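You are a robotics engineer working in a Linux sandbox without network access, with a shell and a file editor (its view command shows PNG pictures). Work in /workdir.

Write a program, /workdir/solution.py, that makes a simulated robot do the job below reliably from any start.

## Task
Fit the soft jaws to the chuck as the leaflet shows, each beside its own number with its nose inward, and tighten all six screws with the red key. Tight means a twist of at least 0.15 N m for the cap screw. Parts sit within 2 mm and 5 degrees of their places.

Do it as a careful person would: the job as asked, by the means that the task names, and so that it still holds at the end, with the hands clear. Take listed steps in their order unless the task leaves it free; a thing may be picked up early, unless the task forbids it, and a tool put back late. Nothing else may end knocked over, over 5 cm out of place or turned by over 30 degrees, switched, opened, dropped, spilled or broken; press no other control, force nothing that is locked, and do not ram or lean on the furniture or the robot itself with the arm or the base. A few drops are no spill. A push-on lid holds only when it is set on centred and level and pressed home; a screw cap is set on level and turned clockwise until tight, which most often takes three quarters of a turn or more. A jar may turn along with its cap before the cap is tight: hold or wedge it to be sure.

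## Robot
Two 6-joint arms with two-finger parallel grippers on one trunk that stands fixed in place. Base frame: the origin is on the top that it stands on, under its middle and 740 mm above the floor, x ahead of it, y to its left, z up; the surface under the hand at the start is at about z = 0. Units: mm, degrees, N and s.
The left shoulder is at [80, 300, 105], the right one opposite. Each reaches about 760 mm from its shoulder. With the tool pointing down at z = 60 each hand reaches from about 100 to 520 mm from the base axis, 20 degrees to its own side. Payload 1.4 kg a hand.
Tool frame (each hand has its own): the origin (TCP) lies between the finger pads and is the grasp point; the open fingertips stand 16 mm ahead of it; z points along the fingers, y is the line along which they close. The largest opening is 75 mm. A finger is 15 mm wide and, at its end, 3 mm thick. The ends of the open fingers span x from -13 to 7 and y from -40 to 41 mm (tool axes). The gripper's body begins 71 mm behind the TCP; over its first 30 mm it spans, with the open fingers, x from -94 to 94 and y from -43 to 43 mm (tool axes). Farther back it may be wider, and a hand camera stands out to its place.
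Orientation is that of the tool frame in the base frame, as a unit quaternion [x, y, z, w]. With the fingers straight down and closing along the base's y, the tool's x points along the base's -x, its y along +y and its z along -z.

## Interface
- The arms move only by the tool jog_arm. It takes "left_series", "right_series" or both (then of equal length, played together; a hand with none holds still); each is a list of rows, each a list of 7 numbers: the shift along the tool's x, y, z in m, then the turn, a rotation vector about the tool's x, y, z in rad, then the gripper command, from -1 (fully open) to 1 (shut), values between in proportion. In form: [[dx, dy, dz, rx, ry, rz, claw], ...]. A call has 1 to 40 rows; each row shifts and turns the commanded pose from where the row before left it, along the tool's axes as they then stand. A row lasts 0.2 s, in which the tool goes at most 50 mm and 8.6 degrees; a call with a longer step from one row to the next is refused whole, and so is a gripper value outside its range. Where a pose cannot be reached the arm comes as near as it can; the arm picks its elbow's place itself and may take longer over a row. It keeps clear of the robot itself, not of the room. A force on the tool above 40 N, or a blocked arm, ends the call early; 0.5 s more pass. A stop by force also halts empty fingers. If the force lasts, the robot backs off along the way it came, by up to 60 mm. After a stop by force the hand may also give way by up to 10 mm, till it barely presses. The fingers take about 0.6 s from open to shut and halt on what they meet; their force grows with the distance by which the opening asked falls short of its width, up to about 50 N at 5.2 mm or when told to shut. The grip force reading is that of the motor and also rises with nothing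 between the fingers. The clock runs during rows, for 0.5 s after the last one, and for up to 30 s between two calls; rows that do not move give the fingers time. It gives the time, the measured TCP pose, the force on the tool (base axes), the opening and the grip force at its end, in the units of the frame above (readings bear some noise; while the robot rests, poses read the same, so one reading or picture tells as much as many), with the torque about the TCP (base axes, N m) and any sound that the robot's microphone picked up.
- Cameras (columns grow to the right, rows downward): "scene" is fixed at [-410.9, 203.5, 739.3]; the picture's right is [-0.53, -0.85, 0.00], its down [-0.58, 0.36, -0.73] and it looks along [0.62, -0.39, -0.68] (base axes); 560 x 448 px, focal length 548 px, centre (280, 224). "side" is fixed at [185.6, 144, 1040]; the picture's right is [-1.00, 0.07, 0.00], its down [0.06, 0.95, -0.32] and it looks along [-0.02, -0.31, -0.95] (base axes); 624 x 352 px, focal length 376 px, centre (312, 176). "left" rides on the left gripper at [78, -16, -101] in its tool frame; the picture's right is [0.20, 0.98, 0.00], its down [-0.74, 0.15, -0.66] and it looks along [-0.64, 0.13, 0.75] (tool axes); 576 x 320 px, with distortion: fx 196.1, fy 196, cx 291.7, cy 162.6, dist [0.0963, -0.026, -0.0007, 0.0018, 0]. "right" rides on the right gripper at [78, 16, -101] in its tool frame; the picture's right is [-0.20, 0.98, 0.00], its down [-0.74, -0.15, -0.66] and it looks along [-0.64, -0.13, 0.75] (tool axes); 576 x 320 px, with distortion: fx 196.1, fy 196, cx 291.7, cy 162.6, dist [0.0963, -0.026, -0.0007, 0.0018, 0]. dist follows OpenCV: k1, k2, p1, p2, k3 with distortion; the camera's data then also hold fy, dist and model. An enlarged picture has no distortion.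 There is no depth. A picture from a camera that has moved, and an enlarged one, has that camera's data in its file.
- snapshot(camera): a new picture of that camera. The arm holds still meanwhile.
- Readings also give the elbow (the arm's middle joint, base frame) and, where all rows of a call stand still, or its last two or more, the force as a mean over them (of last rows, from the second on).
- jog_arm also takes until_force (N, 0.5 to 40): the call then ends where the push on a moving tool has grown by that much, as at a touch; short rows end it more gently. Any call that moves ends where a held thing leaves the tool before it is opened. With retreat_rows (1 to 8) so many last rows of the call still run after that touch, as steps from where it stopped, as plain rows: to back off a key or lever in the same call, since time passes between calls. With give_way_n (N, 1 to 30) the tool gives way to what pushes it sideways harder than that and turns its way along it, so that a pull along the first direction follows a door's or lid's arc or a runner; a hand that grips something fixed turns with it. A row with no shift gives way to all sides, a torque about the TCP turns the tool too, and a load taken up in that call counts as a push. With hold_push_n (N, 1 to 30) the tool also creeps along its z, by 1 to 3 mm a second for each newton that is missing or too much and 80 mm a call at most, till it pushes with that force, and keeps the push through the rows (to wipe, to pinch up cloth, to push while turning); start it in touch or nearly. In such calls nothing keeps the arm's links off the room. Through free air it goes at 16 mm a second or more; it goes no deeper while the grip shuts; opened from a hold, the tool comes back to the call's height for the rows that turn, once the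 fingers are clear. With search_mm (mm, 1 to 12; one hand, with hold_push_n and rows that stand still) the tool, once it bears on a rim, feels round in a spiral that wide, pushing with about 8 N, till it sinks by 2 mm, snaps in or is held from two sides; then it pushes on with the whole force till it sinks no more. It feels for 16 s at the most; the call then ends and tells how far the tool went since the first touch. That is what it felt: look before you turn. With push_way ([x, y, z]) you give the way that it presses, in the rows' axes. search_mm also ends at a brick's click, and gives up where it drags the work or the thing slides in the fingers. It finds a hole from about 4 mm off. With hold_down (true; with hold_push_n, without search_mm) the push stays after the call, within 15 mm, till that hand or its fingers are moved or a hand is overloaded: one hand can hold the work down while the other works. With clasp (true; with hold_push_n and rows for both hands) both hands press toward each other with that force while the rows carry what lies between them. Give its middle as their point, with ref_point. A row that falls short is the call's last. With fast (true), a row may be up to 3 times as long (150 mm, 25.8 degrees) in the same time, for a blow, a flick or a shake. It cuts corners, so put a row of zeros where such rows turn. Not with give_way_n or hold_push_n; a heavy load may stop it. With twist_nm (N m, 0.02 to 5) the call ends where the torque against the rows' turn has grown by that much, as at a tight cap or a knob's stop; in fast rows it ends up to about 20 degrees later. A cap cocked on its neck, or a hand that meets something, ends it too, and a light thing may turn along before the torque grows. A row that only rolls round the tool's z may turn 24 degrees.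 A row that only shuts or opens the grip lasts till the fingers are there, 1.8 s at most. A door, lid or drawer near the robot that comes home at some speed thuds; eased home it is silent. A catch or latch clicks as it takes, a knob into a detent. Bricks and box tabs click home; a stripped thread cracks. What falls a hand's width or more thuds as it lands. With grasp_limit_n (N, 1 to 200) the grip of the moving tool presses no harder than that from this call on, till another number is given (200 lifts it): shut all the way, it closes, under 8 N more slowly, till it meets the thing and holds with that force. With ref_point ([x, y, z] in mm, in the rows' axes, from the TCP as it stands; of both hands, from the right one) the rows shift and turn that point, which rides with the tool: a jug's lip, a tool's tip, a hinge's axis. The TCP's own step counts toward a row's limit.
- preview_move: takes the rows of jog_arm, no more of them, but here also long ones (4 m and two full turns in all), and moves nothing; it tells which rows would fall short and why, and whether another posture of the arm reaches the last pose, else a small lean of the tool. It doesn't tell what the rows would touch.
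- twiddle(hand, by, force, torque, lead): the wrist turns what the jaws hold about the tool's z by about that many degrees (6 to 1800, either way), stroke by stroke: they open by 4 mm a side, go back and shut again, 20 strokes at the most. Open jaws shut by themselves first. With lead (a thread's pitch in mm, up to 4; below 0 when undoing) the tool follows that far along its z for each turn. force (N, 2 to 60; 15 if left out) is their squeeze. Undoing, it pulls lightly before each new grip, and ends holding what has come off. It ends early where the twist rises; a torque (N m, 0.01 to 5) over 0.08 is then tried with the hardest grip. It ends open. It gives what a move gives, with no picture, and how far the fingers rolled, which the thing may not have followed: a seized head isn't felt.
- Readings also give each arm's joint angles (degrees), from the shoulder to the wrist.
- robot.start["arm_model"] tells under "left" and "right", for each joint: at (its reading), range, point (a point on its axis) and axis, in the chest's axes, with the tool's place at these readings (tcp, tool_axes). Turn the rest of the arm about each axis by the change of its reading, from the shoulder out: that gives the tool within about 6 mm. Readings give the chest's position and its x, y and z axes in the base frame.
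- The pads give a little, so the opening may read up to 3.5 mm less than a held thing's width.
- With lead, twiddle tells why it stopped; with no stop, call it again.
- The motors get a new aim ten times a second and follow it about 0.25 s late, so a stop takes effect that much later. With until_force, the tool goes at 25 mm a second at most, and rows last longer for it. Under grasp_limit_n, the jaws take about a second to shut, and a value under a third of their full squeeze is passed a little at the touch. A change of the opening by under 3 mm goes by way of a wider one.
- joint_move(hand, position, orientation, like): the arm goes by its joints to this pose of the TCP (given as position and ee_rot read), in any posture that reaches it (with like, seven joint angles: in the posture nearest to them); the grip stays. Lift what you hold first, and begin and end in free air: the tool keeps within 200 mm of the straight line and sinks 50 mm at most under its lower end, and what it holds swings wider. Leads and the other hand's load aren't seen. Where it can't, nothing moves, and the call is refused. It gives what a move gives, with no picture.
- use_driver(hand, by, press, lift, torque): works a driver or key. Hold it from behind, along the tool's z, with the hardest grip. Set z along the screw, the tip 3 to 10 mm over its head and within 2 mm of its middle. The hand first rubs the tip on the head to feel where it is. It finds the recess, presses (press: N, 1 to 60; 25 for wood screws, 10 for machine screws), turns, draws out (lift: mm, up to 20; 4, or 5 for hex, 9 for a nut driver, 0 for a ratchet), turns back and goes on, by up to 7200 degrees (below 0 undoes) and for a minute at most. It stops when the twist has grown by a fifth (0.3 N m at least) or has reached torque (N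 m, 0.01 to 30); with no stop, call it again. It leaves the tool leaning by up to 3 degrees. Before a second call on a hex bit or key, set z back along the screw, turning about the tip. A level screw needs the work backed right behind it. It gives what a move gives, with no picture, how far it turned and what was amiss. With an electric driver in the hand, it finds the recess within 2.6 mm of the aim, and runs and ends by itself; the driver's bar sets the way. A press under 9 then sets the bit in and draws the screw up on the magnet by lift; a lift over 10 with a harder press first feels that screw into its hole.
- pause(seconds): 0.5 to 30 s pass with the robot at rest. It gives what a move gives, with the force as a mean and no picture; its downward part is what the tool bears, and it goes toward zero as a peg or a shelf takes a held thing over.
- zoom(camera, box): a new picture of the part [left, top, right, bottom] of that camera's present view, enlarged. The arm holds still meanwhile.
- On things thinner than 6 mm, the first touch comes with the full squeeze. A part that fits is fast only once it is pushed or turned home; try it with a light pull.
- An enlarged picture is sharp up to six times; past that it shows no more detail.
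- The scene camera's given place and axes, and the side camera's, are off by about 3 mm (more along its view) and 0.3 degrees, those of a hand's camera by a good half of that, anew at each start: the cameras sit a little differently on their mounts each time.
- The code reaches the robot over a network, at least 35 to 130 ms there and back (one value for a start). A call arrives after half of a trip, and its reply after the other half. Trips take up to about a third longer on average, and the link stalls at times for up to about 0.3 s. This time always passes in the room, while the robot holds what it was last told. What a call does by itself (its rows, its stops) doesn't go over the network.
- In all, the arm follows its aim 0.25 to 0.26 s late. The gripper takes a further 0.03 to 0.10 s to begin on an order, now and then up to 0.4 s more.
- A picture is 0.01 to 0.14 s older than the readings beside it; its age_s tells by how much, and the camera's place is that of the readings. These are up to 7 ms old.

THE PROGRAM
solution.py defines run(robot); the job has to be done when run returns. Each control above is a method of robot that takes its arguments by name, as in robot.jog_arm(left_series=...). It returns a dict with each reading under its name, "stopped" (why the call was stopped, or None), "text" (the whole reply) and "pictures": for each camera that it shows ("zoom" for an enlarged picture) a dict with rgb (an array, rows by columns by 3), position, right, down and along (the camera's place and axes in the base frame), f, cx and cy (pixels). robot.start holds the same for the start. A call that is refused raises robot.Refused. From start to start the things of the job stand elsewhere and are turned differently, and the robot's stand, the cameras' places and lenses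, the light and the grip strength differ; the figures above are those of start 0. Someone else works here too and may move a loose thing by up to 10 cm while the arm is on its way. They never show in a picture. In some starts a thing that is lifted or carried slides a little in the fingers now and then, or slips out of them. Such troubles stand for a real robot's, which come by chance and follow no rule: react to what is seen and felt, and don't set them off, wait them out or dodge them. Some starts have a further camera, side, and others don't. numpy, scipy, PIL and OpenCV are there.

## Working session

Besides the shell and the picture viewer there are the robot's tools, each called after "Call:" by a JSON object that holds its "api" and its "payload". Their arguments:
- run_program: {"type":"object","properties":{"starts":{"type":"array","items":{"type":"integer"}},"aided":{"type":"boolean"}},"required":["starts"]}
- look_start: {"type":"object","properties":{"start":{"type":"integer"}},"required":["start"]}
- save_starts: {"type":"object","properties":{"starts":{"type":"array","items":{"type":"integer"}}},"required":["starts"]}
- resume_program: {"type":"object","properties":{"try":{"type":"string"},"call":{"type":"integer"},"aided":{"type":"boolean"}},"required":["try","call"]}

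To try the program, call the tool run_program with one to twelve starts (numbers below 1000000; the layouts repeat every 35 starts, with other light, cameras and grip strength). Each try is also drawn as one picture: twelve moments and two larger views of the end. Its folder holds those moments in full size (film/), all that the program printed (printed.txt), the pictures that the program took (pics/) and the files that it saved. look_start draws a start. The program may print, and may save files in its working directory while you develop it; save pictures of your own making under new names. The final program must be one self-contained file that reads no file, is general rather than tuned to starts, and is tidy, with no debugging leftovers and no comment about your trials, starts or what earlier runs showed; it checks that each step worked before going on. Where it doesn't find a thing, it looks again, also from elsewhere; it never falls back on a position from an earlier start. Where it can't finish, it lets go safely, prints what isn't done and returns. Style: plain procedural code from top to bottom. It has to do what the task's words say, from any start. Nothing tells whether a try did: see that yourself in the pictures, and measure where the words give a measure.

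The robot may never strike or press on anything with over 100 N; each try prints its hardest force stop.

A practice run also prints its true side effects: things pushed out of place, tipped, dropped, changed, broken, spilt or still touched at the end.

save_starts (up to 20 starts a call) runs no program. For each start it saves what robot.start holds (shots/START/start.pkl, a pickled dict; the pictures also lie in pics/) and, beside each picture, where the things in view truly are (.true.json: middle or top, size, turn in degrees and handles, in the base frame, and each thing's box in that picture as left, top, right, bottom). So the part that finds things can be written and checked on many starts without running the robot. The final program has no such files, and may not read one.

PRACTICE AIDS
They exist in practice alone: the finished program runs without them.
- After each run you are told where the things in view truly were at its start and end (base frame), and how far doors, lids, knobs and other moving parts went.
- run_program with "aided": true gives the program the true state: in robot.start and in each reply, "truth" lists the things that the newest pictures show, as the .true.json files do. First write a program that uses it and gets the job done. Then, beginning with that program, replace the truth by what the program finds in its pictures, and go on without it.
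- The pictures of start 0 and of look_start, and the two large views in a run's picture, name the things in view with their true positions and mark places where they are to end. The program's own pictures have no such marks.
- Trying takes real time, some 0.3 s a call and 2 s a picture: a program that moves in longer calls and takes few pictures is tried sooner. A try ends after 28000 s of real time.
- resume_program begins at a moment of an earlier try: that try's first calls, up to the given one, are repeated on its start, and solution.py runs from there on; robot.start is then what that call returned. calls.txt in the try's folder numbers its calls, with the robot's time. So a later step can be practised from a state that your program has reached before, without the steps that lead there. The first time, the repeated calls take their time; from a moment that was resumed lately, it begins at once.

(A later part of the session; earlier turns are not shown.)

```bash
cd /workdir/dev; cat m9.py rec.py; cd ../tmp; cat build.py ed.py lg.py ck.py tr.py
```

```text
from m8 import *

# ---------------------------------------------------------------- the screws

COUNTERBORE = 6.8


def screw_hold(angle, askew=0, shank=False):
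    """The tool's pose in a screw's frame when the fingertips hold its head or shank, at this angle to its axis."""
    R = facing(0, angle) @ spin(2, askew * DEG)
    return frame([0, 0, 9 if shank else 31.5] - R @ [0, 0, 12.5 if shank else 11], R)


def plan_put(arm, hole, hold):
    """The best yaw at which to bring a screw so held into this hole: (merit, yaw)."""
    turns = np.arange(-150, 151, 10)
    yaws = bearing_of(arm, mouth_of(hole)) + turns
    poses = frame(mouth_of(hole), spin(2, yaws * DEG)) @ hold
    across = np.abs(np.sin((yaws - yaw_of(hole.jaw.pose)) * DEG))
    merits = merit(*rate_stack(arm, poses, (18, -20), 20, [hole.jaw]), (12, 8)) - np.abs(turns) / 600 - across / 5
    return merits.max(), yaws[np.argmax(merits)]


def plan_pick(arm, screw, hole):
    """The best way to take this screw, for that hole if one is given: (merit, its pose turned to the hand, hold, opening)."""
    poses, best = screw.pose @ frame(R=spin(2, np.arange(0, 360, 7.5) * DEG)), (-5., None, None, None)
    for_hole = grid((False,), (10, 20, 0, 30, 40, 50, 60, 70, -15, -30, -40, -50, -60), (0,))
    anyhow = grid((False, True), (-50, 45, 25, 5, -30, 90, 100, 75, 115, 60, 130, -90, -105, -75, -120), (0, 20, -20, 38, -38))
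    for shank, angle, askew in zip(*(for_hole if hole else anyhow)):
        hold = screw_hold(angle, askew, shank)
        awkward = abs(angle - 10) / 100 if hole else abs(askew) / 70 + .7 * (abs(angle) > 50) + .3 * shank
        put = -9 if 2 - awkward < best[0] or shank and abs(abs(angle) - 95) > 30 else plan_put(arm, hole, hold)[0] if hole else 2
        for gap in np.array([30, 22]) - 7 * shank if put - awkward > best[0] else ():
            tools = poses @ hold
            aside = np.abs(joints_for(arm, tools)[:, 5]) / DEG / 500 + 2 * np.abs(tools[:, 2, 1]) + (30 - gap) / 60
            merits = np.minimum(merit(*rate_stack(arm, tools, (0, 40), gap, [screw], -8), (10, 8)) - aside, put) - awkward
            if merits.max() > best[0]:
                best = merits.max(), poses[np.argmax(merits)], hold, gap
    return best


def inspect_screw(arm, screw, hover):
    """Look at a screw from aside and from the hover pose, and make out anew how it rests."""
    point, pictures = middle_of(screw), []
    sides = frame(point, spin(2, np.array([50, -50, 35, -35, 20, -20]) * arm.dice.choice((-1, 1)) * DEG)) @ frame(15 * UP - point) @ hover
    spare, free = rate(arm, sides)
    for T in list(sides[(spare > 1) & (free > 10)][:1]) + [hover]:
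        travel(arm, T)
        pictures.append(screw_view(arm, point, 30))
    seen = make_out_screw(arm, pictures, point, 16, [screw]) or make_out_screw(arm, pictures[:1], point, 16, [screw])
    if not seen or distance(middle_of(seen), [s for s in of_kind(arm, "screw") if s is not screw]) < 2:
        lose(arm, screw, "isn't where it was seen")
    vars(screw).update(vars(seen))


def take_screw(arm, screw, hole):
    for _ in range(3):
        merit_of_it, pose, hold, gap = plan_pick(arm, screw, hole)
        if pose is None:
            lose(arm, screw, "is out of reach")
        dbg("pick", round(merit_of_it, 2), pose[:3, 3], joints_for(arm, pose @ hold) / DEG, "angle", round(np.arcsin(hold[0, 2]) / DEG), gap)
        set_gap(arm, 44)
        inspect_screw(arm, screw, shifted(pose @ hold, 45 * UP))
        bend = np.cross(pose[:3, 2], screw.pose[:3, 2])
        if np.linalg.norm(bend) < 14 * DEG and pose[:3, 2] @ screw.pose[:3, 2] > 0:
            pose = frame(screw.pose[:3, 3], turn(bend) @ pose[:3, :3])
            if merit(*rate_stack(arm, (pose @ hold)[None], (0, 20), gap - 4, [screw], -10))[0] > 0:
                break
    else:
        raise Trouble("a screw can't be gripped")
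    T = pose @ hold
    set_gap(arm, gap)
    glide(arm, shifted(T, 16 * UP))
    settle(arm, shifted(T, 16 * UP), (0, 0, 11), 1.)
    glide(arm, T, 3)
    dbg("at grasp", between(T, true_pose(arm)) / D6)
    close_on(arm, screw, pose, (9.3, 14.5) if hole else (4, 16.5))
    arm.grip = inverse(frame(hold[:3, 3] + (inverse(pose) @ true_pose(arm) - hold)[:3, 3] * [1, 0, 1], hold[:3, :3]))
    glide(arm, shifted(T, 45 * UP))
    vars(screw).update(vars(make_screw(pose)))
    check_load(arm)


def peck_in(arm, floor, yaw):
    """Set the tip on the floor of the counterbore, each time where the hole is likeliest to be, till it goes in."""
    ray = unit(tip_of(arm) - (true_pose(arm) @ arm.mount)[:3, 3])
    errors = arm.dice.normal(0, .7, (1500, 3)) + arm.dice.normal(0, 1.3, (1500, 1)) * ray
    near = np.linalg.norm(errors[:300, None, :2] - errors[:, :2], axis=2) < 1
    belief, drift = np.ones(len(errors)), np.zeros(3)
    for k in range(9):
        guess = floor - np.r_[errors[np.argmax(near @ belief), :2], belief @ errors[:, 2] / belief.sum()]
        spot = guess - drift
        steer(arm, straight(arm, spot[2] + 3.5, yaw))
        settle(arm, flat(*spot + 3.5 * UP, yaw) @ inverse(arm.grip), arm.grip[:3, 3], .6, 2)
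        above = tip_of(arm)  # DBG
        steer(arm, [station(spot + z * UP, yaw, push) for z, push in ((2, 0), (.5, 1), (0, 4), (0, 7), (0, 7))])
        tip = tip_of(arm)
        dbg("   peck", k, *[spin(2, -yaw * DEG) @ (p - floor) for p in (guess, above, tip)])
        if goes_on_down(arm, spot[2], yaw):
            return True
        miss = tip + errors - floor
        belief *= (np.exp(-(miss[:, 2] / 1.2) ** 2 / (k + 1)) + .02) * np.where(np.hypot(miss[:, 0], miss[:, 1]) < 1, .2, 1)
        drift += .4 * np.clip(tip - guess, -1, 1) * [1, 1, 0]
    return False


def hole_is_empty(arm, hole):
    """Whether a picture from here shows the hole without a screw's head; None if it doesn't tell."""
    picture, on_jaw = sight(arm, hole.jaw, 7, of_kind(arm, "screw"))
    head = make_screw(on_jaw.pose @ frame((hole.x, 0, 31.3 + PROUD - SCREW)), SCREW - PROUD)
    found = locate(prepare(picture, arm.mount), head, [head.pose], 1, (.5, .5, 2, 1, 1, 1), False)
    dbg("   in hole", round(on_jaw.share, 2), on_jaw.count, between(hole.jaw.pose, on_jaw.pose) / D6, round(found.share, 2), found.count, (inverse(on_jaw.pose) @ found.pose)[:3, 3], darkness(picture, head))
    if on_jaw.share > .7 and on_jaw.count > 35:
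        return bool(found.share < .5 or darkness(picture, head) > .55)


def check_hole(arm, hole):
    """See that the screw is in its hole; where that is in doubt, look from elsewhere."""
    verdicts = [hole_is_empty(arm, hole)]
    if verdicts[0] is not False:
        poses, q = viewpoints(arm, mouth_of(hole), (25, 0, 55), range(-90, 91, 15), (0, 10, 20, 30, 40), (-12, 0, 12), 10)
        for T in spread_out(arm, poses, q, 3) if len(q) else ():
            if False not in verdicts:
                travel(arm, T)
                verdicts.append(hole_is_empty(arm, hole))
    if False not in verdicts and True in verdicts:
        screw, hole.screw = hole.screw, None
        lose(arm, screw, "isn't in its hole")


def put_screw(arm, hole):
    """Feel the held screw into its hole, let it drop home and see that it is there."""
    screw, jaw = arm.held, hole.jaw
    worth, yaw = plan_put(arm, hole, inverse(arm.grip))
    travel(arm, flat(*mouth_of(hole) + 18 * UP, yaw) @ inverse(arm.grip))
    check_load(arm)
    screw.pose = held_pose(arm)
    found = sight(arm, jaw, 6, of_kind(arm, "screw"))[1]
    dbg("jaw", round(worth, 2), round(found.share, 2), found.count, between(jaw.pose, found.pose) / D6, "yaw", round(wrap(yaw - yaw_of(jaw.pose))))
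    mouth = apply(found.pose, (hole.x, 0, 30)) if found.share > .6 and found.count > 40 else mouth_of(hole)
    steer(arm, [station(mouth + z * UP, yaw) for z in (13, 8, 4)])
    settle(arm, flat(*mouth + 4 * UP, yaw) @ inverse(arm.grip), arm.grip[:3, 3])
    if not peck_in(arm, mouth - COUNTERBORE * UP, yaw):
        steer(arm, straight(arm, mouth[2] + 18, yaw))
        raise Trouble("a screw doesn't find its hole")
    steer(arm, straight(arm, mouth[2] - 19, yaw))
    dbg("   release", spin(2, -yaw * DEG) @ (tip_of(arm) - mouth))
    let_go(arm, 21)
    vars(screw).update(vars(make_screw(frame(mouth_of(hole) + (PROUD - SCREW) * UP), SCREW - PROUD)))
    screw.placed, hole.screw = True, screw
    glide(arm, shifted(aimed_pose(arm), 20 * UP))
    set_gap(arm, 44)
    check_hole(arm, hole)


def lay_screw(arm):
    """Put the held screw down in the open: standing if it is held from above, else lying with its head toward the robot."""
    spots = np.r_[arm.base, 0] + polar(*grid(range(305, 441, 45), range(-25, 46, 7)))
    spots = spots[np.argsort(np.linalg.norm(spots - tip_of(arm), axis=1) / 12 - distance(spots, [t for t in arm.things if t is not arm.held]))][:10]
    way = inverse(arm.grip)[:3, 2]
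    turned, lying = spin(2, -np.arctan2(way[1], way[0])), way[2] > -.6
    rest = frame(6 * UP, spin(1, 86 * DEG) @ turned) @ frame(-17.5 * UP) if lying else frame(R=turned)
    k, yaw = grid(range(len(spots)), range(-180, 180, 15))
    tools = frame(spots[k.astype(int)], spin(2, (bearing_of(arm, spots.T)[k.astype(int)] + yaw) * DEG)) @ rest @ inverse(arm.grip)
    merits = merit(*rate_stack(arm, tools, (0, 40), 24, [], -8)) + lying * np.minimum(np.abs(yaw), 165) / 50 - k / 12
    dbg("lay screw", merits.max(), yaw[np.argmax(merits)], tools[np.argmax(merits)][:3, 3])
    if merits.max() < -4:
        raise Trouble("there is no place to put a screw down")
    T = tools[np.argmax(merits)]
    if not lying:
        return set_down(arm, T @ arm.grip)
    travel(arm, shifted(T, 40 * UP))
    glide(arm, shifted(T, 10 * UP))
    glide(arm, T, 2.5)
    let_go(arm, 24)
    glide(arm, shifted(T, 40 * UP))


def find_screws(arm, chuck):
    """Look for the missing screws where one was last seen, then all about."""
    if "screw" not in arm.hints or not survey(arm, arm.hints.pop("screw"), 200, spot_screws, 4):
        survey(arm, np.mean([t.pose[:3, 3] for t in of_kind(arm, "chuck", "block")], 0), 430, spot_screws, 12)


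def set_a_screw(arm, chuck, holes):
    """Bring one screw a step nearer to the first of these holes that it can be brought to."""
    if not arm.held:
        if len(of_kind(arm, "screw")) < 6:
            find_screws(arm, chuck)
        loose = [screw for screw in of_kind(arm, "screw") if not screw.placed]
        if not loose:
            raise Trouble("a screw isn't found")
        for purpose in holes + [None]:
            merits = [plan_pick(arm, screw, purpose)[0] + arm.dice.uniform(0, .2) for screw in loose]
            if max(merits) > -4:
                break
        take_screw(arm, loose[np.argmax(merits)], purpose)
        holes = [purpose] + holes if purpose else []
    arm.held.tries += 1
    for hole in holes if arm.held.tries < 4 else ():
        if plan_put(arm, hole, inverse(arm.grip))[0] > -5:
            return put_screw(arm, hole)
    lay_screw(arm)


def list_holes(arm, jaws):
    """The six holes, first those that take a screw from the fewest sides."""
    holes = [Bag(jaw=jaw, x=x, screw=None, turned=0., tight=False, tries=0) for jaw in jaws for x in (HOLE, -HOLE)]
    return sorted(holes, key=lambda hole: sum(plan_put(arm, hole, screw_hold(angle))[0] for angle in (-60, -50, -40, 60)))
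"""Development helpers: call counting, checkpoints."""
import pickle, time, copy, types, sys, traceback
from m10 import *
np.set_printoptions(precision=2,suppress=True,linewidth=200)
NOW=[0]; LOG=[]
class Counted:
    def __init__(s,robot,n=0): s.r=robot; s.n=n; s.start=robot.start; s.Refused=robot.Refused
    def __getattr__(s,name):
        f=getattr(s.r,name)
        def g(**k):
            out=f(**k); s.n+=1; s.last=out; NOW[0]=s.n
            open('trace.txt','a').write('#%d %s %s\n%s\n'%(s.n,name,{a:(len(v) if a.endswith('series') else v) for a,v in k.items()},out['text'] if name!='zoom' else ''))
            if out.get('sound') or 'sound' in out['text'] or 'heard' in out['text']: dbg('  [call %d] SOUND'%s.n,[l for l in out['text'].split('\n') if 'sound' in l or 'heard' in l])
            return out
        return g
class Pk(pickle.Pickler):
    def persistent_id(s,o): return o.__name__ if isinstance(o,types.FunctionType) and o.__name__.endswith('_outline') else None
class Un(pickle.Unpickler):
    def persistent_load(s,n): return globals()[n]
    def find_class(s,m,n): return globals()[n] if n.endswith('_outline') else super().find_class(m,n)
def save(name,robot,arms,**state):
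    for a in arms: a.robot=None; a.reading={k:v for k,v in a.reading.items() if k!='pictures'}
    with open(name+'.pkl','wb') as f: Pk(f).dump((robot.n,arms,state))
    for a in arms: a.robot=robot
def load(path,robot):
    n,arms,state=Un(open(path,'rb')).load(); r=Counted(robot,n)
    for a in arms: a.robot=r
    return r,arms,state
def pack(pic):
    p=copy.copy(pic); p.blurs={}; p.rgb=cv2.imencode(".jpg",(pic.rgb if pic.rgb.dtype=="u1" else np.clip(np.exp(pic.rgb/40)-24.5,0,255).astype("u1"))[...,::-1],[1,96,cv2.IMWRITE_JPEG_SAMPLING_FACTOR,cv2.IMWRITE_JPEG_SAMPLING_FACTOR_444])[1]; p.hidden=cv2.imencode('.png',pic.hidden)[1]; return p
def record(tag,pic,thing,pose,**more): LOG.append(dict(tag=tag,pic=pack(pic),outline=thing.outline if thing else None,pose=pose,call=NOW[0],**more))
def dump():
    with open('log.pkl','ab') as f:
        for e in LOG: Pk(f).dump(e)
    LOG.clear()
def hook():
    space=globals(); _locate,_wide=locate,wide_view
    def locate_(picture,thing,poses,*a,**k):
        f=_locate(picture,thing,poses,*a,**k); record(thing.kind,picture,thing,f.pose.copy(),prior=poses[0].copy(),share=f.share); return f
    def wide_(arm):
        p=_wide(arm); record('wide',p,None,None); return p
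    space['locate'],space['wide_view']=locate_,wide_
def drive(robot,resume=None,steps=90,until=None,prep=None,most_bad=99):
    hook(); t0=time.time(); c0=time.process_time()
    if resume: robot,(A,L),S=load('/workdir/runs/'+resume+'.pkl',robot); job=S['job']; n0=int(resume.split('/s')[-1])+1
    else: robot=Counted(robot); A,job=begin(robot); n0=0
    if prep: prep(A,job)
    bad=0
    try:
        for n in range(n0,n0+steps):
            going=attempt(A,job); bad+=job.failures>0
            save('s%d'%n,robot,[A,A.other],job=job); dump()
            dbg('== step %d call %d at %.0f s cpu %.0f sim %.0f'%(n,robot.n,time.time()-t0,time.process_time()-c0,A.reading['time']))
            if not going: finish(A,job); break
            if bad>most_bad or until and until(A,job): break
        report(A,job)
    except Exception: traceback.print_exc(file=sys.stdout)
    finally: dump()
    return A,job
"""build.py clean | build.py dbg "<drive arguments>" [extra code file]"""
import re,sys,ast
def merged():
    parts=[]
    for k in range(1,11):
        s=open('/workdir/dev/m%d.py'%k).read()
        parts.append(re.sub(r'^from m\d+ import \*\n+','',s).strip('\n'))
    return '\n\n\n'.join(parts)+'\n'
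s=merged()
if sys.argv[1]=='clean':
    s=''.join(l for l in s.splitlines(True) if '# DBG' not in l and not l.strip().startswith('dbg('))
    s=open('/workdir/dev/head.txt').read()+s
    out=sys.argv[2] if len(sys.argv)>2 else '/workdir/solution.py'
else:
    s+='\n\n'+open('/workdir/dev/rec.py').read().replace('from m10 import *\n','')
    if len(sys.argv)>3: s+='\n'+open(sys.argv[3]).read()
    s+='\ndef run(robot): drive(robot,%s)\n'%sys.argv[2]
    out='/workdir/solution.py'
ast.parse(s); open(out,'w').write(s); print(out,len(s.splitlines()),'lines')
import re
def sub(f,a,b,n=1):
    f='/workdir/dev/'+f+'.py'; s=open(f).read(); assert a in s,(f,a); open(f,'w').write(s.replace(a,b) if n==0 else s.replace(a,b,n))
def swap(f,name,new):
    f='/workdir/dev/'+f+'.py'; s=open(f).read(); m=re.search(r'^def %s\(.*?(?=^def |^# ---|\Z)'%name,s,re.S|re.M); assert m,name
    open(f,'w').write((s[:m.start()]+(new.strip('\n')+'\n\n\n' if new else '')+s[m.end():]).rstrip('\n')+'\n')
from fake import *
import sys
from rec import Un
def logs(run):
    out=[]
    with open('/workdir/runs/'+run+'/log.pkl','rb') as f:
        while True:
            try: out.append(Un(f).load())
            except EOFError: return out
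def unpack(e):
    p=Bag(**vars(e['pic'])); p.rgb=np.ascontiguousarray(cv2.imdecode(p.rgb,1)[...,::-1]); p.hidden=cv2.imdecode(p.hidden,0); p.blurs={}; return p
def show(sel,cols=3):
    mont([draw(unpack(e),[(e['pose'],e['outline'])] if e['outline'] is not None else [],text='%d %s %.2f'%(e['call'],e['tag'],e.get('share',0)),gamma=.75) for e in sel],'/workdir/tmp/a.jpg',cols,min(576,1750//cols))
if __name__=='__main__':
    # usage: lg.py RUN "cond on c (call), t (tag), s (share)" cols
    sel=[e for e in logs(sys.argv[1]) if eval(sys.argv[2],dict(c=e['call'],t=e['tag'],s=e.get('share',0)))]
    print(len(sel)); show(sel[:20],int(sys.argv[3]) if len(sys.argv)>3 else 3)
from lg import *
from rec import *
def ck(name):
    n,arms_,st=Un(open('/workdir/runs/%s.pkl'%name,'rb')).load(); return arms_[0],st['job']
def who(A,q,gap=46,skip=()):
    out={}; all_=list(A.things)
    for t in all_:
        if any(t is s for s in skip): continue
        out[t.kind+str(len(out))]=round(float(min(distance(apply(true_pose(A,q),hand_beads(A,gap)[:,:3]),[t])-hand_beads(A,gap)[:,3]).min() if 0 else (distance(apply(true_pose(A,q),hand_beads(A,gap)[:,:3]),[t])-hand_beads(A,gap)[:,3]).min()))
    o=arm_as_thing(A.other)
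    for k,s in enumerate(o.solids): out['other%d'%k]=round(float((distance(apply(true_pose(A,q),hand_beads(A,gap)[:,:3]),[Bag(pose=o.pose,solids=[s])])-hand_beads(A,gap)[:,3]).min()))
    return {k:v for k,v in out.items() if v<60}
import sys,re
s=open('/workdir/runs/%s/trace.txt'%sys.argv[1]).read(); a,b=int(sys.argv[2]),int(sys.argv[3]); hand=sys.argv[4] if len(sys.argv)>4 else 'right'
for blk in re.split(r'^#',s,flags=re.M)[1:]:
    n=int(blk.split()[0])
    if a<=n<=b and ' zoom ' not in blk[:20]:
        g=lambda k:(re.search(r'^%s_%s: (.*)'%(hand,k),blk,re.M) or [0,''])[1]
        print(blk.split('\n')[0].replace('jog_arm ','').replace(hand+'_series','n'),g('position'),g('joint angles'),g('ft_force'),g('finger_gap'),*[l[:90] for l in blk.split('\n')[1:] if re.search('stopped|short|reach',l)])
```

```bash
cd /workdir/tmp; cp -r ../dev dev_055; python build.py clean; ls ../runs | grep -E '^05[3-5]'; for s in 91 54 57; do echo "=== $s"; cat ../runs/053_start$s/printed.txt | cut -c1-200 | head -30; done
```

```text
/workdir/solution.py 2089 lines
053_start38
053_start48
053_start50
053_start54
053_start55
053_start57
053_start64
053_start68
053_start70
053_start81
053_start91
054_start70
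055_start70
=== 91
Trying again: the jaw slipped from the fingers
Trying again: the jaw slipped from the fingers
Trying again: a jaw isn't found
Trying again: a jaw isn't found
Trying again: a jaw isn't found
Trying again: a jaw isn't found
Trying again: a jaw isn't found
Trying again: a jaw isn't found
Trying again: a jaw isn't found
Trying again: a jaw isn't found
Trying again: a jaw isn't found
Trying again: a jaw isn't found
Trying again: a jaw isn't found
Trying again: a jaw isn't found
Not done: 1 jaws aren't fitted, 6 screws aren't in and 6 aren't tight.
=== 54
Trying again: the jaw slipped from the fingers
Trying again: a jaw isn't found
Trying again: a jaw isn't found
Trying again: a jaw isn't found
Trying again: a jaw isn't found
Trying again: a jaw isn't found
Trying again: the jaw isn't where it was seen
Trying again: a jaw isn't found
Trying again: the jaw isn't where it was seen
Trying again: the jaw isn't where it was seen
Trying again: a jaw isn't found
Trying again: a jaw isn't found
Not done: 1 jaws aren't fitted, 6 screws aren't in and 6 aren't tight.
=== 57
Trying again: the jaw isn't seen on its seat
Trying again: a jaw doesn't sit
Trying again: the jaw isn't where it was seen
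Trying again: a jaw isn't found
Trying again: a jaw isn't found
Trying again: a jaw isn't found
Trying again: a jaw isn't found
Trying again: a jaw isn't found
Trying again: a jaw isn't found
Trying again: a jaw isn't found
Trying again: a jaw isn't found
Trying again: a jaw isn't found
Not done: 2 jaws aren't fitted, 6 screws aren't in and 6 aren't tight.
```

```bash
cd /workdir/runs; grep -vE '^(screw\?|cal |lookout|key\?|block\?)' 053_start91/dbg.txt | cut -c1-190 | head -90
```

```text
leaflet [ 528.3  -378.38] -81.91094403668318
calibrated 13 [-0.   -0.33 -0.47  2.96  0.52  0.32] [ 0.    0.1  -0.2  -0.18  0.05 -0.  ] [ 0.44 -0.52 -2.69 -0.03  0.01 -0.02] [ 236.6  -350.64   55.5 ] -0.24477325218399595
leaflet [ 526.75 -374.44] -81.9900527734273
jaw? 2 [ 290.29 -560.84   22.  ] 0.41 0.24 24 [ 321.   -546.58    5.73] 84
jaw? 2 [ 230.24 -475.83   22.  ] 0.33 0.15 18 [ 255.61 -476.49   -1.45] 130
jaw? 0 [ 310.03 -114.43   22.  ] 0.76 0.9 94 [ 308.26 -126.19    1.25] -159
jaw? 1 [305.88 -23.16  22.  ] 0.3 0.31 17 [312.76 -27.17  -0.78] -109
jaw? 2 [ 254.47 -187.07   22.  ] 0.85 0.93 117 [ 252.35 -185.88   -0.43] -173
jaw? 1 [ 187.52 -629.68   22.  ] 0.44 0.16 20 [ 188.71 -609.83    3.36] 118
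jaw? 1 [ 277.58 -780.     22.  ] 0.41 0.2 20 [ 278.05 -774.73    3.08] 90
jaw? 1 [ 274.59 -630.66   22.  ] 0.36 0.13 13 [ 269.74 -613.27   -1.26] 97
jaw? 1 [ 276.29 -632.22   22.  ] 0.4 0.23 23 [ 269.41 -613.1     0.1 ] 83
jaw? 1 [ 270.71 -778.42   22.  ] 0.45 0.25 25 [ 280.67 -769.25    3.9 ] 97
jaw? 1 [ 186.98 -632.34   22.  ] 0.4 0.2 20 [ 193.66 -621.59   -9.25] 70
jaw? 1 [ 276.17 -506.85   22.  ] 0.41 0.22 22 [ 272.52 -503.64    8.32] 96
jaw? 1 [ 273.99 -625.52   22.  ] 0.35 0.16 16 [ 269.62 -605.65    2.38] 98
jaw? 1 [ 305.84 -687.29   22.  ] 0.42 0.26 26 [ 306.92 -728.74    6.08] 97
jaw? 1 [ 273.05 -687.36   22.  ] 0.35 0.2 20 [ 278.22 -711.4    15.06] 97
jaw? 1 [301.4  -28.62  22.  ] 0.23 0.13 13 [303.95 -73.37   6.3 ] -92
jaw? 1 [333.34  -9.56  22.  ] 0.87 0.95 120 [330.76 -20.74   0.95] -7
== step 0 call 104 at 133 s cpu 14 sim 105
jaw merits [0, 2, 1] [1.75 1.35 1.52] [2.   1.63 2.  ]
jaw hover 0.92 91 [-0.27 -1.77  0.21 -0.43 -0.61 -0.44]
grasp jaw 25.9 50.1
in hand 0.96 69 [-0.04 -0.01 -0.4  -0.48 -0.53 -0.17] gap 25.9
in hand 0.96 69 [ 0.13 -0.    0.1   0.03 -0.1   0.02] gap 25.9
chuck 0.93 120 [ 1.46 -0.86  0.58 -0.07 -0.26 -0.03]
   down [ 0.27 -0.74 -1.04 -0.21 -0.31 -0.  ]
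   rubbed [ 0.17 -0.49 -1.04 -0.09 -0.31 -0.01]
seated 0.94 0.93 [ 0.22 -0.11 -0.49  0.12 -1.1   0.05]
== step 1 call 128 at 182 s cpu 15 sim 139
jaw merits [2, 1] [1.46 1.52] [2. 2.]
jaw hover 0.87 100 [ 0.66  0.18  0.72  0.63 -0.01  0.18]
grasp jaw 25.9 50.8
in hand 0.09 7 [-2.68  4.8  -2.34  1.46  0.69 -1.53] gap 25.9
in hand 0.19 17 [ -3.07  -2.7  -13.03   1.2   -0.62  -1.32] gap 25.9
STOP stopped in row 3 (right hand): the held thing left the tool; the commanded pose is now the measured one 0.0 [44.94 22.38 87.29 58.08 11.96 50.61]
TROUBLE the jaw slipped from the fingers
== step 2 call 141 at 195 s cpu 15 sim 156
jaw? 1 [306.71 -33.18  22.  ] 0.9 0.93 113 [299.57 -26.01   2.03] 11
jaw merits [2, 1] [1.41 1.51] [1.95 1.96]
jaw hover 0.94 108 [ 1.22 -1.25  0.93  0.74 -0.12 -0.23]
grasp jaw 25.9 49.5
in hand 0.9 76 [ 0.16 -0.23 -0.73  0.41 -0.06 -0.25] gap 25.9
STOP stopped in row 12 (right hand): the held thing left the tool; the commanded pose is now the measured one 0.0 [ 16.64 -12.01 115.48  65.45  11.69  49.92]
TROUBLE the jaw slipped from the fingers
== step 3 call 156 at 211 s cpu 16 sim 172
jaw? 1 [ 189.03 -507.08   22.  ] 0.3 0.22 15 [ 191.38 -480.35   -8.73] 84
jaw? 1 [ 392.74 -177.8    22.  ] 0.31 0.17 17 [ 386.65 -178.87   -3.36] 160
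jaw? 1 [ 273.09 -491.65   22.  ] 0.5 0.41 11 [ 264.46 -489.05   -5.83] 119
jaw? 1 [ 394.28 -179.84   22.  ] 0.31 0.18 23 [ 407.85 -193.38  -10.31] -157
jaw? 1 [ 274.18 -629.26   22.  ] 0.37 0.21 18 [ 271.34 -603.76    0.55] 96
jaw? 1 [ 187.7 -507.5   22. ] 0.39 0.3 34 [ 194.02 -531.4    -1.89] -91
jaw? 1 [ 304.92 -687.75   22.  ] 0.44 0.24 24 [ 307.28 -727.48    6.68] 97
jaw? 1 [ 226.32 -153.37   22.  ] 0.68 0.31 39 [ 232.62 -139.87    1.63] 169
jaw? 1 [ 236.7  -154.98   22.  ] 0.68 0.32 40 [ 232.66 -141.98    4.09] 168
jaw? 1 [ 228.54 -152.02   22.  ] 0.69 0.48 60 [ 232.71 -138.47    0.86] 175
jaw? 1 [-105.26 -150.1    22.  ] 0.2 0.08 5 [-104.32 -142.4     1.48] 13
jaw? 1 [ 258.55 -147.48   22.  ] 0.67 0.42 51 [ 232.5  -133.85    1.1 ] 173
jaw? 1 [ 275.73 -634.43   22.  ] 0.41 0.19 19 [ 270.27 -614.6    -7.17] 85
jaw? 1 [ 270.66 -779.85   22.  ] 0.44 0.23 23 [ 279.28 -767.28    6.48] 95
jaw? 1 [ 314.7  -781.18   22.  ] 0.57 0.29 29 [ 297.77 -791.4     7.17] 92
jaw? 1 [ 599.82 -674.55   22.  ] 0.46 0.23 23 [ 595.38 -678.     -6.08] 155
jaw? 1 [ 184.94 -628.94   22.  ] 0.37 0.17 22 [ 188.04 -619.06   -8.02] 117
jaw? 1 [ 274.5  -627.74   22.  ] 0.35 0.17 20 [ 266.82 -625.44    1.41] -75
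jaw? 1 [-114.71 -315.39   22.  ] 0.18 0.09 7 [-104.86 -327.83    0.31] -111
jaw? 1 [-131.48 -781.82   22.  ] 0.28 0.13 16 [-121.29 -762.52   -0.38] 75
jaw? 1 [-119.27 -480.91   22.  ] 0.19 0.08 10 [-111.23 -497.23    4.14] 96
jaw? 1 [-131.46 -848.98   22.  ] 0.26 0.18 20 [-126.76 -841.26   -0.53] 95
jaw? 1 [207.91 352.11  22.  ] 0.33 0.2 25 [203.22 347.05  -0.31] 180
jaw? 1 [231.72 -96.17  22.  ] 0.47 0.42 36 [ 246.36 -120.25   -9.9 ] 174
jaw? 1 [316.61 352.66  22.  ] 0.19 0.05 7 [306.92 350.39   1.17] -159
jaw? 1 [218.65 353.07  22.  ] 0.28 0.12 12 [216.81 348.55   0.44] -143
jaw? 1 [238.34 -93.74  22.  ] 0.67 0.39 49 [ 238.38 -110.2    -0.2 ] 169
jaw? 1 [ 283.27 -162.7    22.  ] 0.68 0.32 32 [ 279.78 -166.93   -1.84] 134
jaw? 1 [ 242.39 -167.25   22.  ] 0.7 0.28 37 [ 266.01 -152.08    8.87] 117
jaw? 1 [248.5  -93.72  22.  ] 0.66 0.44 55 [ 250.47 -113.85   -0.51] -178
jaw? 1 [ 544.39 -120.06   22.  ] 0.4 0.23 11 [ 555.06 -139.2     1.18] -128
jaw? 1 [ 281.74 -165.8    22.  ] 0.66 0.3 30 [ 285.23 -176.12   -7.21] 120
jaw? 1 [254.   -96.96  22.  ] 0.66 0.31 35 [ 251.25 -112.09    2.21] 178
jaw? 1 [243.84 -95.23  22.  ] 0.67 0.35 40 [ 251.74 -111.65    2.48] 178
jaw? 1 [242.65 -94.79  22.  ] 0.53 0.39 39 [ 249.06 -118.52   -7.31] 169
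jaw? 1 [233.68 -89.67  22.  ] 0.53 0.35 35 [ 239.39 -113.91   -5.19] 174
jaw? 1 [317.08 350.15  22.  ] 0.25 0.1 8 [334.09 349.64  -3.23] -172
jaw? 1 [417.88 348.98  22.  ] 0.24 0.08 8 [424.4  347.77  -3.26] -158
jaw merits [2] [1.12] [1.81]
jaw hover 0.98 97 [-0.73 -1.29  0.45 -0.4  -0.54  0.01]
grasp jaw 25.9 50.1
in hand 0.92 65 [ 0.04  0.37 -0.25 -0.53 -0.6  -0.32] gap 25.9
in hand 0.93 66 [ 0.08 -0.21  0.01 -0.28 -0.04  0.3 ] gap 25.9
```

```bash
cd /workdir/tmp; python lg.py 053_start91 "(128<=c<=156 and t=='jaw') or (156<c<230 and t=='jaw' and s>.3)" 4; python tr.py 053_start91 128 157 | cut -c1-200
```

```text
19
129 {'n': 15} [341.6, -14.5, 83.8] [45.7, 23.4, 0.0, 84.8, 59.5, 102.3, 50.8] [0.7, 0.0, 0.1] 41.9
130 {'n': 2} [341.1, -13.6, 82.8] [45.9, 23.5, 0.0, 84.8, 59.4, 102.5, 50.8] [0.7, -0.1, -0.6] 45.9
132 {'n': 4} [339.0, -13.9, 59.4] [46.0, 23.9, 0.0, 89.6, 54.3, 102.3, 51.0] [1.3, 1.0, -0.2] 45.9
133 {'n': 4} [339.1, -14.8, 38.9] [45.8, 24.8, 0.0, 93.1, 50.1, 102.0, 50.7] [-0.7, -0.3, 0.0] 45.9
134 {'n': 3} [338.3, -15.4, 31.6] [45.8, 25.0, 0.0, 94.5, 48.4, 102.0, 50.6] [0.9, -0.8, 0.4] 45.9
135 {'n': 2} [337.5, -15.5, 28.3] [45.9, 25.6, 0.0, 94.4, 48.5, 101.9, 50.6] [0.5, 1.0, 0.2] 25.9
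136 {'n': 6} [338.7, -15.3, 73.7] [45.8, 23.7, 0.0, 86.6, 58.1, 101.9, 50.5] [-0.6, 1.0, -0.3] 25.9
139 {'n': 17} [341.1, -21.2, 79.2] [44.9, 22.5, 0.0, 87.1, 58.2, 101.9, 50.6] [-0.4, -1.6, -0.7] 0.0 stopped in row 3 (right hand): the held thing left the tool; the commanded pose is now the
140 {'n': 2} [341.8, -19.9, 80.6] [45.0, 22.5, 0.0, 86.9, 58.2, 101.9, 50.4] [-1.2, -0.5, 0.3] 44.6
141 {'n': 7} [341.9, -17.2, 130.9] [45.1, 22.8, 0.0, 75.0, 69.5, 101.6, 50.1] [-1.2, -2.6, -1.6] 44.6
142 {'n': 6} [255.2, 36.7, 201.8] [54.3, 5.8, 0.0, 85.4, 57.6, 86.7, 40.2] [0.4, -0.2, 0.6] 44.6
145 {'n': 5} [307.8, -17.4, 82.1] [48.7, 16.6, 0.0, 94.6, 53.3, 98.8, 36.5] [-0.4, -0.8, 0.5] 44.6
146 {'n': 2} [308.3, -18.5, 79.6] [48.8, 16.9, 0.0, 94.8, 53.2, 99.3, 36.4] [0.2, -0.6, -0.6] 45.5
148 {'n': 4} [310.3, -21.2, 58.5] [48.4, 17.9, 0.0, 98.3, 49.0, 99.5, 36.1] [-0.1, -0.7, -0.2] 45.5
149 {'n': 4} [311.5, -21.2, 38.8] [48.2, 19.2, 0.0, 101.1, 45.1, 99.4, 36.3] [0.5, -0.7, -0.5] 45.5
150 {'n': 3} [311.0, -21.7, 30.8] [48.2, 19.7, 0.0, 102.4, 43.4, 99.4, 36.3] [0.0, -0.7, 0.6] 45.5
151 {'n': 2} [310.9, -21.8, 29.8] [48.1, 19.8, 0.0, 102.4, 43.4, 99.2, 36.4] [-1.4, 0.3, 1.7] 25.9
152 {'n': 6} [310.6, -22.5, 71.0] [48.1, 18.3, 0.0, 94.7, 53.5, 99.2, 36.4] [-0.6, -0.6, -2.5] 25.9
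154 {'n': 16} [286.7, -233.0, 120.1] [16.6, -12.0, 0.0, 115.5, 65.4, 101.6, 49.9] [-0.3, -0.2, 0.5] 0.0 stopped in row 12 (right hand): the held thing left the tool; the commanded pose is now th
155 {'n': 2} [287.6, -232.1, 120.0] [16.7, -11.7, 0.0, 115.2, 65.4, 101.6, 49.8] [-0.1, 0.1, -0.1] 45.4
156 {'n': 2} [288.3, -229.6, 134.5] [17.3, -11.3, 0.0, 111.6, 68.7, 101.6, 49.9] [-1.2, -1.1, -2.1] 45.4
157 {'n': 6} [273.0, -165.5, 199.5] [20.2, -15.6, 0.0, 102.9, 76.9, 86.6, 77.3] [0.9, 0.1, 1.4] 45.4
```

View /workdir/tmp/a.jpg

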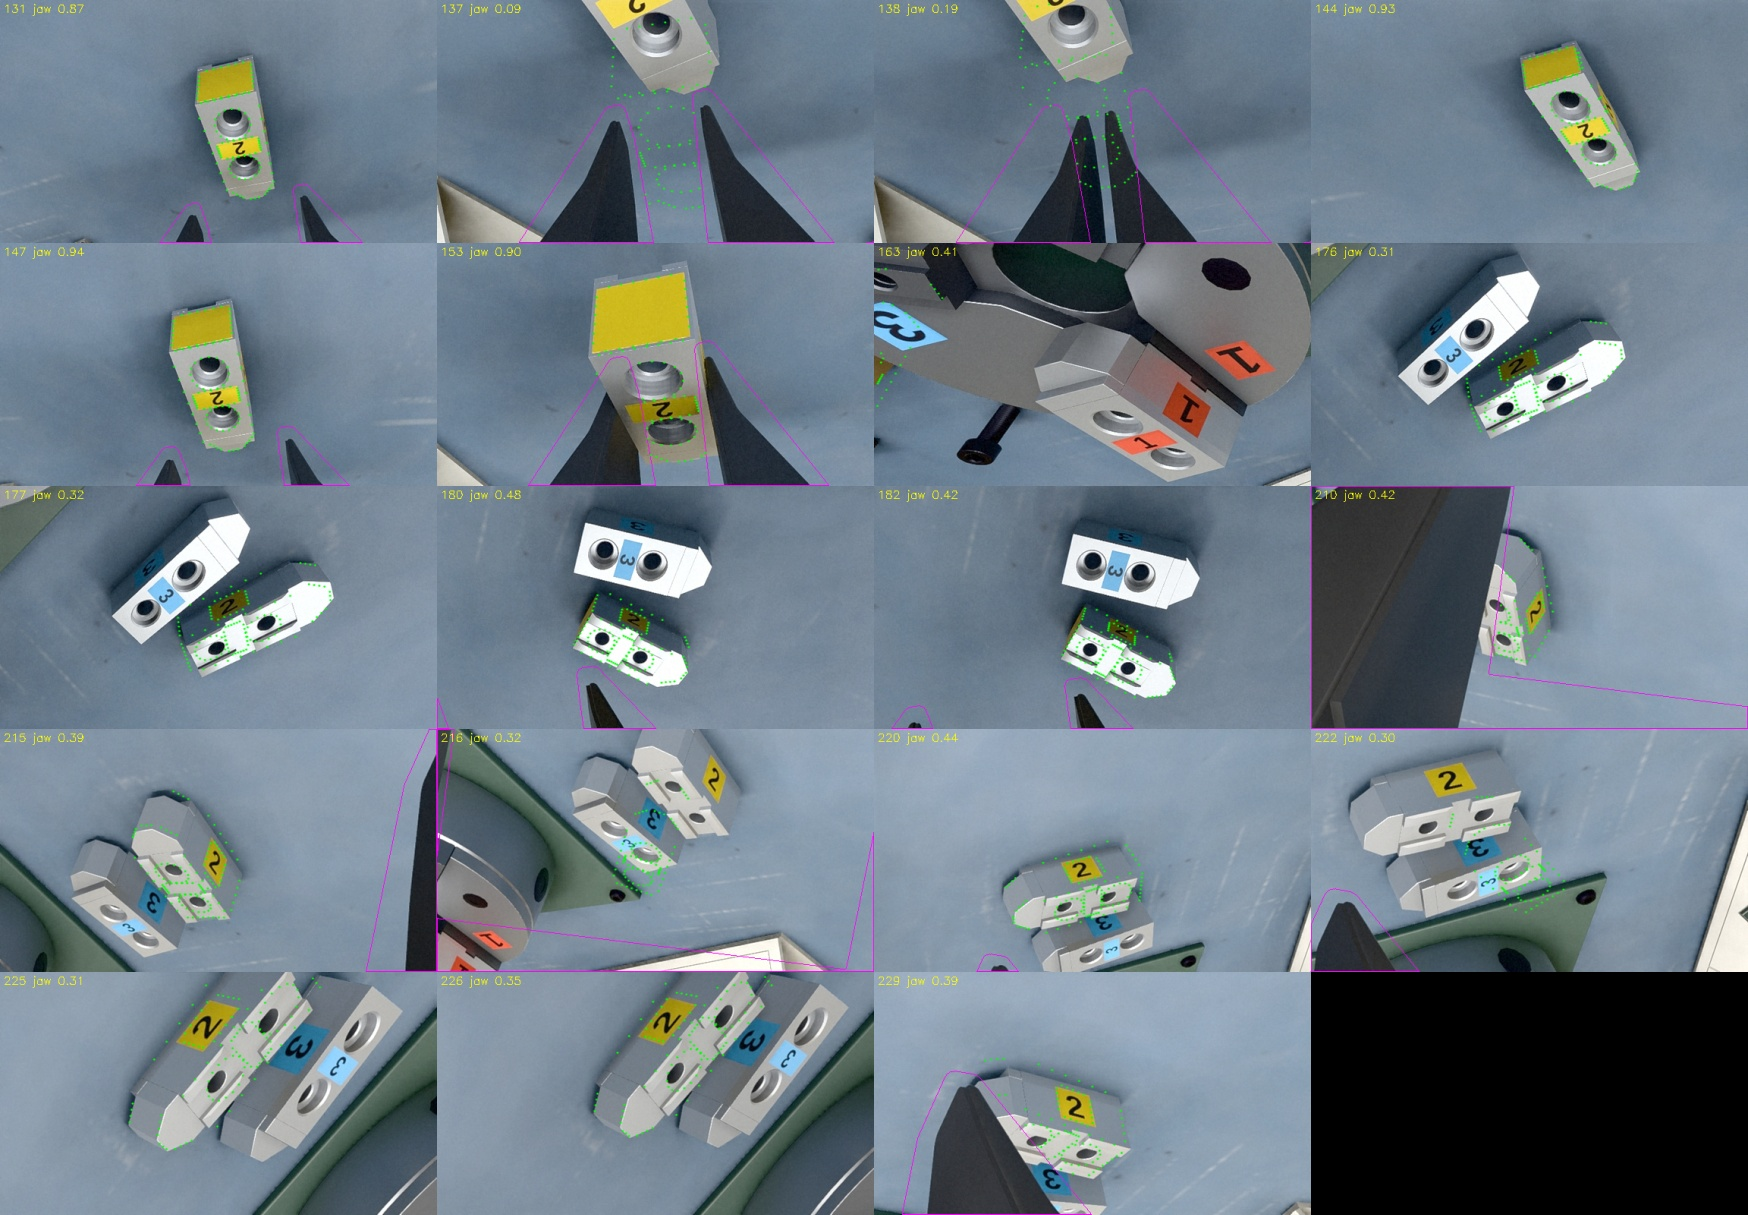

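```bash
cd /workdir/runs; grep -vE '^(screw\?|cal |lookout|key\?|block\?)' 053_start57/dbg.txt | awk '!/^jaw\?/ || $8>0.55' | cut -c1-190 | head -70; echo; grep -vE '^(screw\?|cal |lookout|key\?|block\?|jaw\?)' 053_start54/dbg.txt | cut -c1-190 | head -40
```

```text
leaflet [659.55   3.28] -35.90077260895178
calibrated 13 [-0.    0.08 -0.62 -4.48 -1.17 -1.63] [-0.    0.05  0.07  0.03  0.16 -0.  ] [ 0.03 -0.62 -1.43  0.02 -0.03 -0.05] [ 441.79 -213.59   55.5 ] 44.95334741533236
leaflet [660.89   8.14] -35.80193082735168
jaw? 2 [ 292.35 -166.17   22.  ] 0.78 0.94 122 [ 289.2  -161.13    0.62] -124
jaw? 0 [212.78 -42.08  22.  ] 0.57 0.93 39 [205.5  -50.64  -1.05] -61
jaw? 1 [345.11 110.36  22.  ] 0.8 0.9 133 [373.98 120.23  -1.13] 11
jaw? 0 [199.58 -53.76  22.  ] 0.91 0.98 113 [203.84 -48.84   1.18] -61
== step 0 call 146 at 188 s cpu 25 sim 140
jaw merits [2, 1, 0] [0.49 1.42 1.59] [2.   1.42 2.  ]
jaw hover 0.94 93 [ 0.31  1.34  1.25  0.03 -0.17 -0.11]
grasp jaw 25.8 55.0
in hand 0.86 60 [ 1.42 -0.09  0.26 -0.2  -0.19 -0.18] gap 25.8
in hand 0.87 61 [ 0.2  -0.01  0.08  0.1  -0.25 -0.09] gap 25.8
chuck 0.99 113 [-0.6   0.56 -0.34  0.27 -0.09 -0.23]
   down [ 1.38  0.33  0.63  0.31 -0.28 -0.1 ]
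   rubbed [ 0.84 -0.21  0.47  0.28 -0.17 -0.36]
seated 0.93 1.0 [ 0.88  0.02 -0.15 -0.37 -0.62  0.19]
== step 1 call 169 at 228 s cpu 25 sim 172
jaw merits [2, 1] [0.49 1.42] [2.   1.42]
jaw hover 0.92 106 [ 0.74  5.47  1.99  0.71 -0.45 -0.07]
grasp jaw 25.8 54.8
in hand 0.72 55 [ 1.49  0.35 -0.02  0.33 -0.32 -0.02] gap 25.8
in hand 0.74 56 [-0.3   0.05  0.05 -0.02  0.2   0.09] gap 25.8
chuck 0.84 121 [-0.27 -0.59  0.27  0.05 -0.13 -0.17]
   down [-0.72  0.87 -0.77 -0.19  0.14 -0.01]
   rubbed [ 0.22  0.3  -0.67  0.09  0.25  0.12]
seated 0.49 0.83 [-0.72 -0.23 -1.57 -0.1   0.51 -0.56]
TROUBLE the jaw isn't seen on its seat
== step 2 call 193 at 270 s cpu 26 sim 204
jaw merits [2] [0.38] [1.98]
jaw hover 0.98 95 [ 1.41 -0.62  0.09 -0.35 -0.56  0.31]
grasp jaw 25.8 55.3
in hand 0.85 56 [ 0.9   0.28  0.38 -0.21 -0.56  0.27] gap 25.8
in hand 0.77 51 [ 0.09 -0.18  0.01 -0.21 -0.04  0.28] gap 25.8
chuck 0.77 66 [-0.19 -1.67  0.   -0.05  0.11 -0.45]
   down [-0.6  -0.13  1.28 -0.29 -0.03  0.15]
   rubbed [-0.6   0.28  1.19 -0.29 -0.03  0.15]
seated 0.87 0.95 [-3.13 -0.12  2.6  -0.67 -0.58 -0.83]
TROUBLE a jaw doesn't sit
== step 3 call 287 at 403 s cpu 34 sim 340
jaw? 1 [ 654.83 -380.02   22.  ] 0.56 0.25 25 [ 631.66 -362.83    3.93] 143
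jaw merits [2] [0.33] [0.33]
jaw hover 0.55 50 [ 0.38  1.34  0.2   1.56  0.56 -4.98]
TROUBLE the jaw isn't where it was seen
== step 4 call 346 at 477 s cpu 40 sim 436
jaw? 2 [ 533.47 -332.63   22.  ] 0.69 0.32 32 [ 516.56 -335.79   -7.04] 139
jaw? 2 [ 511.09 -303.82   22.  ] 0.66 0.39 57 [ 499.55 -293.3     6.92] 15
jaw? 2 [ 491.56 -304.05   22.  ] 0.69 0.39 39 [ 479.01 -301.8     0.34] 119
jaw? 2 [ 540.33 -123.94   22.  ] 0.65 0.38 38 [ 572.02 -137.73    0.87] -167
jaw? 2 [ 533.71 -273.83   22.  ] 0.67 0.27 34 [ 519.09 -276.23  -12.54] -107
jaw? 2 [ 541.56 -301.2    22.  ] 0.68 0.21 30 [ 526.3  -308.48   -7.69] -10
jaw? 2 [ 523.3  -305.38   22.  ] 0.62 0.24 24 [ 517.47 -299.99   -0.73] 160
TROUBLE a jaw isn't found
== step 5 call 454 at 600 s cpu 61 sim 538
jaw? 2 [ 526.02 -128.49   22.  ] 0.63 0.28 28 [ 546.16 -137.38   -7.64] -159
jaw? 2 [ 547.44 -314.39   22.  ] 0.6 0.2 23 [ 520.54 -308.55    3.32] -35
jaw? 2 [ 529.34 -320.34   22.  ] 0.64 0.25 25 [ 520.32 -313.87   -0.85] 157
jaw? 2 [ 507.85 -322.61   22.  ] 0.64 0.25 32 [ 517.62 -314.6     2.12] 84
TROUBLE a jaw isn't found
== step 6 call 552 at 725 s cpu 81 sim 631
jaw? 2 [ 538.71 -293.69   22.  ] 0.67 0.25 27 [ 516.23 -298.07   -1.93] -8
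jaw? 2 [ 520.89 -297.33   22.  ] 0.64 0.28 28 [ 519.4  -297.62   -5.71] 167
jaw? 1 [ 548.27 -325.89   22.  ] 0.57 0.25 25 [ 519.07 -321.27   -8.21] 146
jaw? 2 [ 526.51 -330.24   22.  ] 0.7 0.32 32 [ 510.01 -322.15    3.02] 128
jaw? 1 [ 575.23 -298.33   22.  ] 0.56 0.3 30 [ 522.55 -287.11    5.84] 171
jaw? 2 [ 542.63 -284.7    22.  ] 0.68 0.36 36 [ 527.13 -287.37   -3.51] -176
TROUBLE a jaw isn't found
== step 7 call 645 at 845 s cpu 98 sim 733
jaw? 1 [ 575.06 -298.05   22.  ] 0.57 0.26 26 [ 566.79 -299.23   -6.94] 164
jaw? 2 [ 544.99 -284.65   22.  ] 0.7 0.43 43 [ 520.68 -283.37    1.58] -178

leaflet [532.35 -12.35] -47.26484525022697
calibrated 13 [-0.   -0.14  0.03 -0.65  1.41  3.53] [ 0.    0.05  0.07  0.11 -0.02  0.  ] [ 1.24  1.45 -1.49 -0.12 -0.22 -0.22] [ 318.05 -110.34   55.5 ] 44.60783316485539
leaflet [531.21 -10.72] -47.132854088924155
== step 0 call 148 at 192 s cpu 26 sim 138
jaw merits [0, 1, 2] [1.64 1.75 0.64] [2.   1.78 1.68]
jaw hover 0.82 94 [ 2.28  1.24  6.13 -0.84 -1.36  0.37]
grasp jaw 25.8 58.3
in hand 0.83 69 [-0.29  0.65 -0.31 -0.07 -1.29  0.15] gap 25.8
in hand 0.84 69 [-0.18  0.1   0.2  -0.06  0.03  0.11] gap 25.8
chuck 1.0 122 [-0.18  0.05  0.01  0.24  0.16 -0.06]
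   down [-0.76  0.66 -0.59 -0.   -0.36  0.13]
   rubbed [-0.57  0.96 -0.39  0.04 -0.    0.25]
seated 0.8 0.99 [-0.59  0.27  0.04 -0.2  -0.01 -0.13]
== step 1 call 170 at 233 s cpu 26 sim 173
jaw merits [0, 2] [1.64 0.64] [1.92 1.68]
jaw hover 0.93 88 [ 2.98 -0.03  2.52  0.44 -1.75 -0.22]
grasp jaw 25.8 58.3
in hand 0.96 69 [ 0.14 -0.25 -0.72 -0.26 -1.34 -0.1 ] gap 25.8
in hand 0.9 65 [-0.07  0.11 -0.12  0.06  0.11 -0.22] gap 25.8
chuck 0.98 127 [-0.25  0.2  -0.23  0.19 -0.34  0.07]
   down [ 0.49 -0.63 -0.65  0.05 -0.28  0.15]
   rubbed [ 0.71 -0.23 -0.67 -0.04 -0.5   0.  ]
seated 0.88 0.99 [ 0.25  0.17 -0.36 -0.04 -1.   -0.2 ]
== step 2 call 194 at 277 s cpu 27 sim 205
jaw merits [2] [0.64] [1.68]
jaw hover 0.94 93 [ 2.47  1.88  3.05 -0.55 -0.82 -0.45]
grasp jaw 25.8 58.1
in hand 0.89 55 [ 0.32 -0.34 -0.4  -1.12 -0.71  0.21] gap 25.8
STOP stopped in row 11 (right hand): the held thing left the tool; the commanded pose is now the measured one 0.0 [38.92 14.06 86.61 82.43 13.7  93.09]
TROUBLE the jaw slipped from the fingers
== step 3 call 206 at 293 s cpu 27 sim 221
TROUBLE a jaw isn't found
== step 4 call 297 at 403 s cpu 42 sim 325
SHORT ["left hand out of reach, approached as far as the arm can: row 26 (row 26: the arm can't take that pose from this posture; short by 17.0 mm and 5.0 degrees)"]
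STOP out of reach 75.0 [  7.93 -54.33  97.6   48.94 -16.02  29.08]
travel short [-92.08 -44.53   1.02 -30.72 -16.02  29.07]
SHORT ["left hand out of reach, approached as far as the arm can: row 11 (row 11: the arm can't take that pose from this posture; short by 27.0 mm and 6.0 degrees)"]
STOP out of reach 75.0 [ 36.93 -59.56 105.82  39.31   6.87  64.62]
travel short [-63.07 -49.76   9.24 -40.36   6.87  64.61]
TROUBLE a jaw isn't found
```

```bash
cd /workdir/runs; for d in 0[3-5]*_start*; do [ -f $d/dbg.txt ] || continue; j=$(grep -c '^grasp jaw' $d/dbg.txt); s=$(grep -c '^grasp screw' $d/dbg.txt); k=$(grep -c '^grasp key' $d/dbg.txt); js=$(grep -c 'jaw slipped' $d/dbg.txt); ss=$(grep -c 'screw slipped' $d/dbg.txt); ks=$(grep -c 'key slipped' $d/dbg.txt); sl=$(grep -c 'slid in' $d/dbg.txt); [ $((j+s+k)) -gt 2 ] && echo "$d picks $j $s $k slips $js $ss $ks slid $sl"; done
```

```text
040_start46 picks 0 0 3 slips 0 0 0 slid 0
041_start43 picks 4 6 0 slips 0 0 0 slid 0
041_start56 picks 3 86 0 slips 0 5 0 slid 0
041_start71 picks 5 6 0 slips 0 0 0 slid 0
041_start97 picks 4 6 0 slips 0 0 0 slid 0
042_start106 picks 5 7 6 slips 0 0 0 slid 0
042_start132 picks 4 9 3 slips 0 0 0 slid 0
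042_start38 picks 4 5 0 slips 0 0 0 slid 0
042_start70 picks 3 0 0 slips 0 0 0 slid 0
042_start78 picks 4 7 28 slips 0 0 0 slid 0
042_start91 picks 3 7 10 slips 0 1 0 slid 0
046_start106 picks 0 0 9 slips 0 0 0 slid 0
047_start106 picks 0 0 5 slips 0 0 0 slid 0
048_start106 picks 0 0 4 slips 0 0 0 slid 0
053_start38 picks 4 8 2 slips 0 0 0 slid 0
053_start48 picks 3 6 1 slips 0 0 0 slid 0
053_start50 picks 4 6 1 slips 0 0 0 slid 0
053_start54 picks 3 0 0 slips 1 0 0 slid 0
053_start55 picks 4 6 1 slips 0 0 0 slid 0
053_start57 picks 3 0 0 slips 0 0 0 slid 0
053_start64 picks 3 6 1 slips 0 0 0 slid 0
053_start68 picks 4 6 2 slips 0 0 0 slid 0
053_start70 picks 3 2 0 slips 0 0 0 slid 0
053_start81 picks 4 5 0 slips 0 0 0 slid 0
053_start91 picks 4 0 0 slips 2 0 0 slid 0
```

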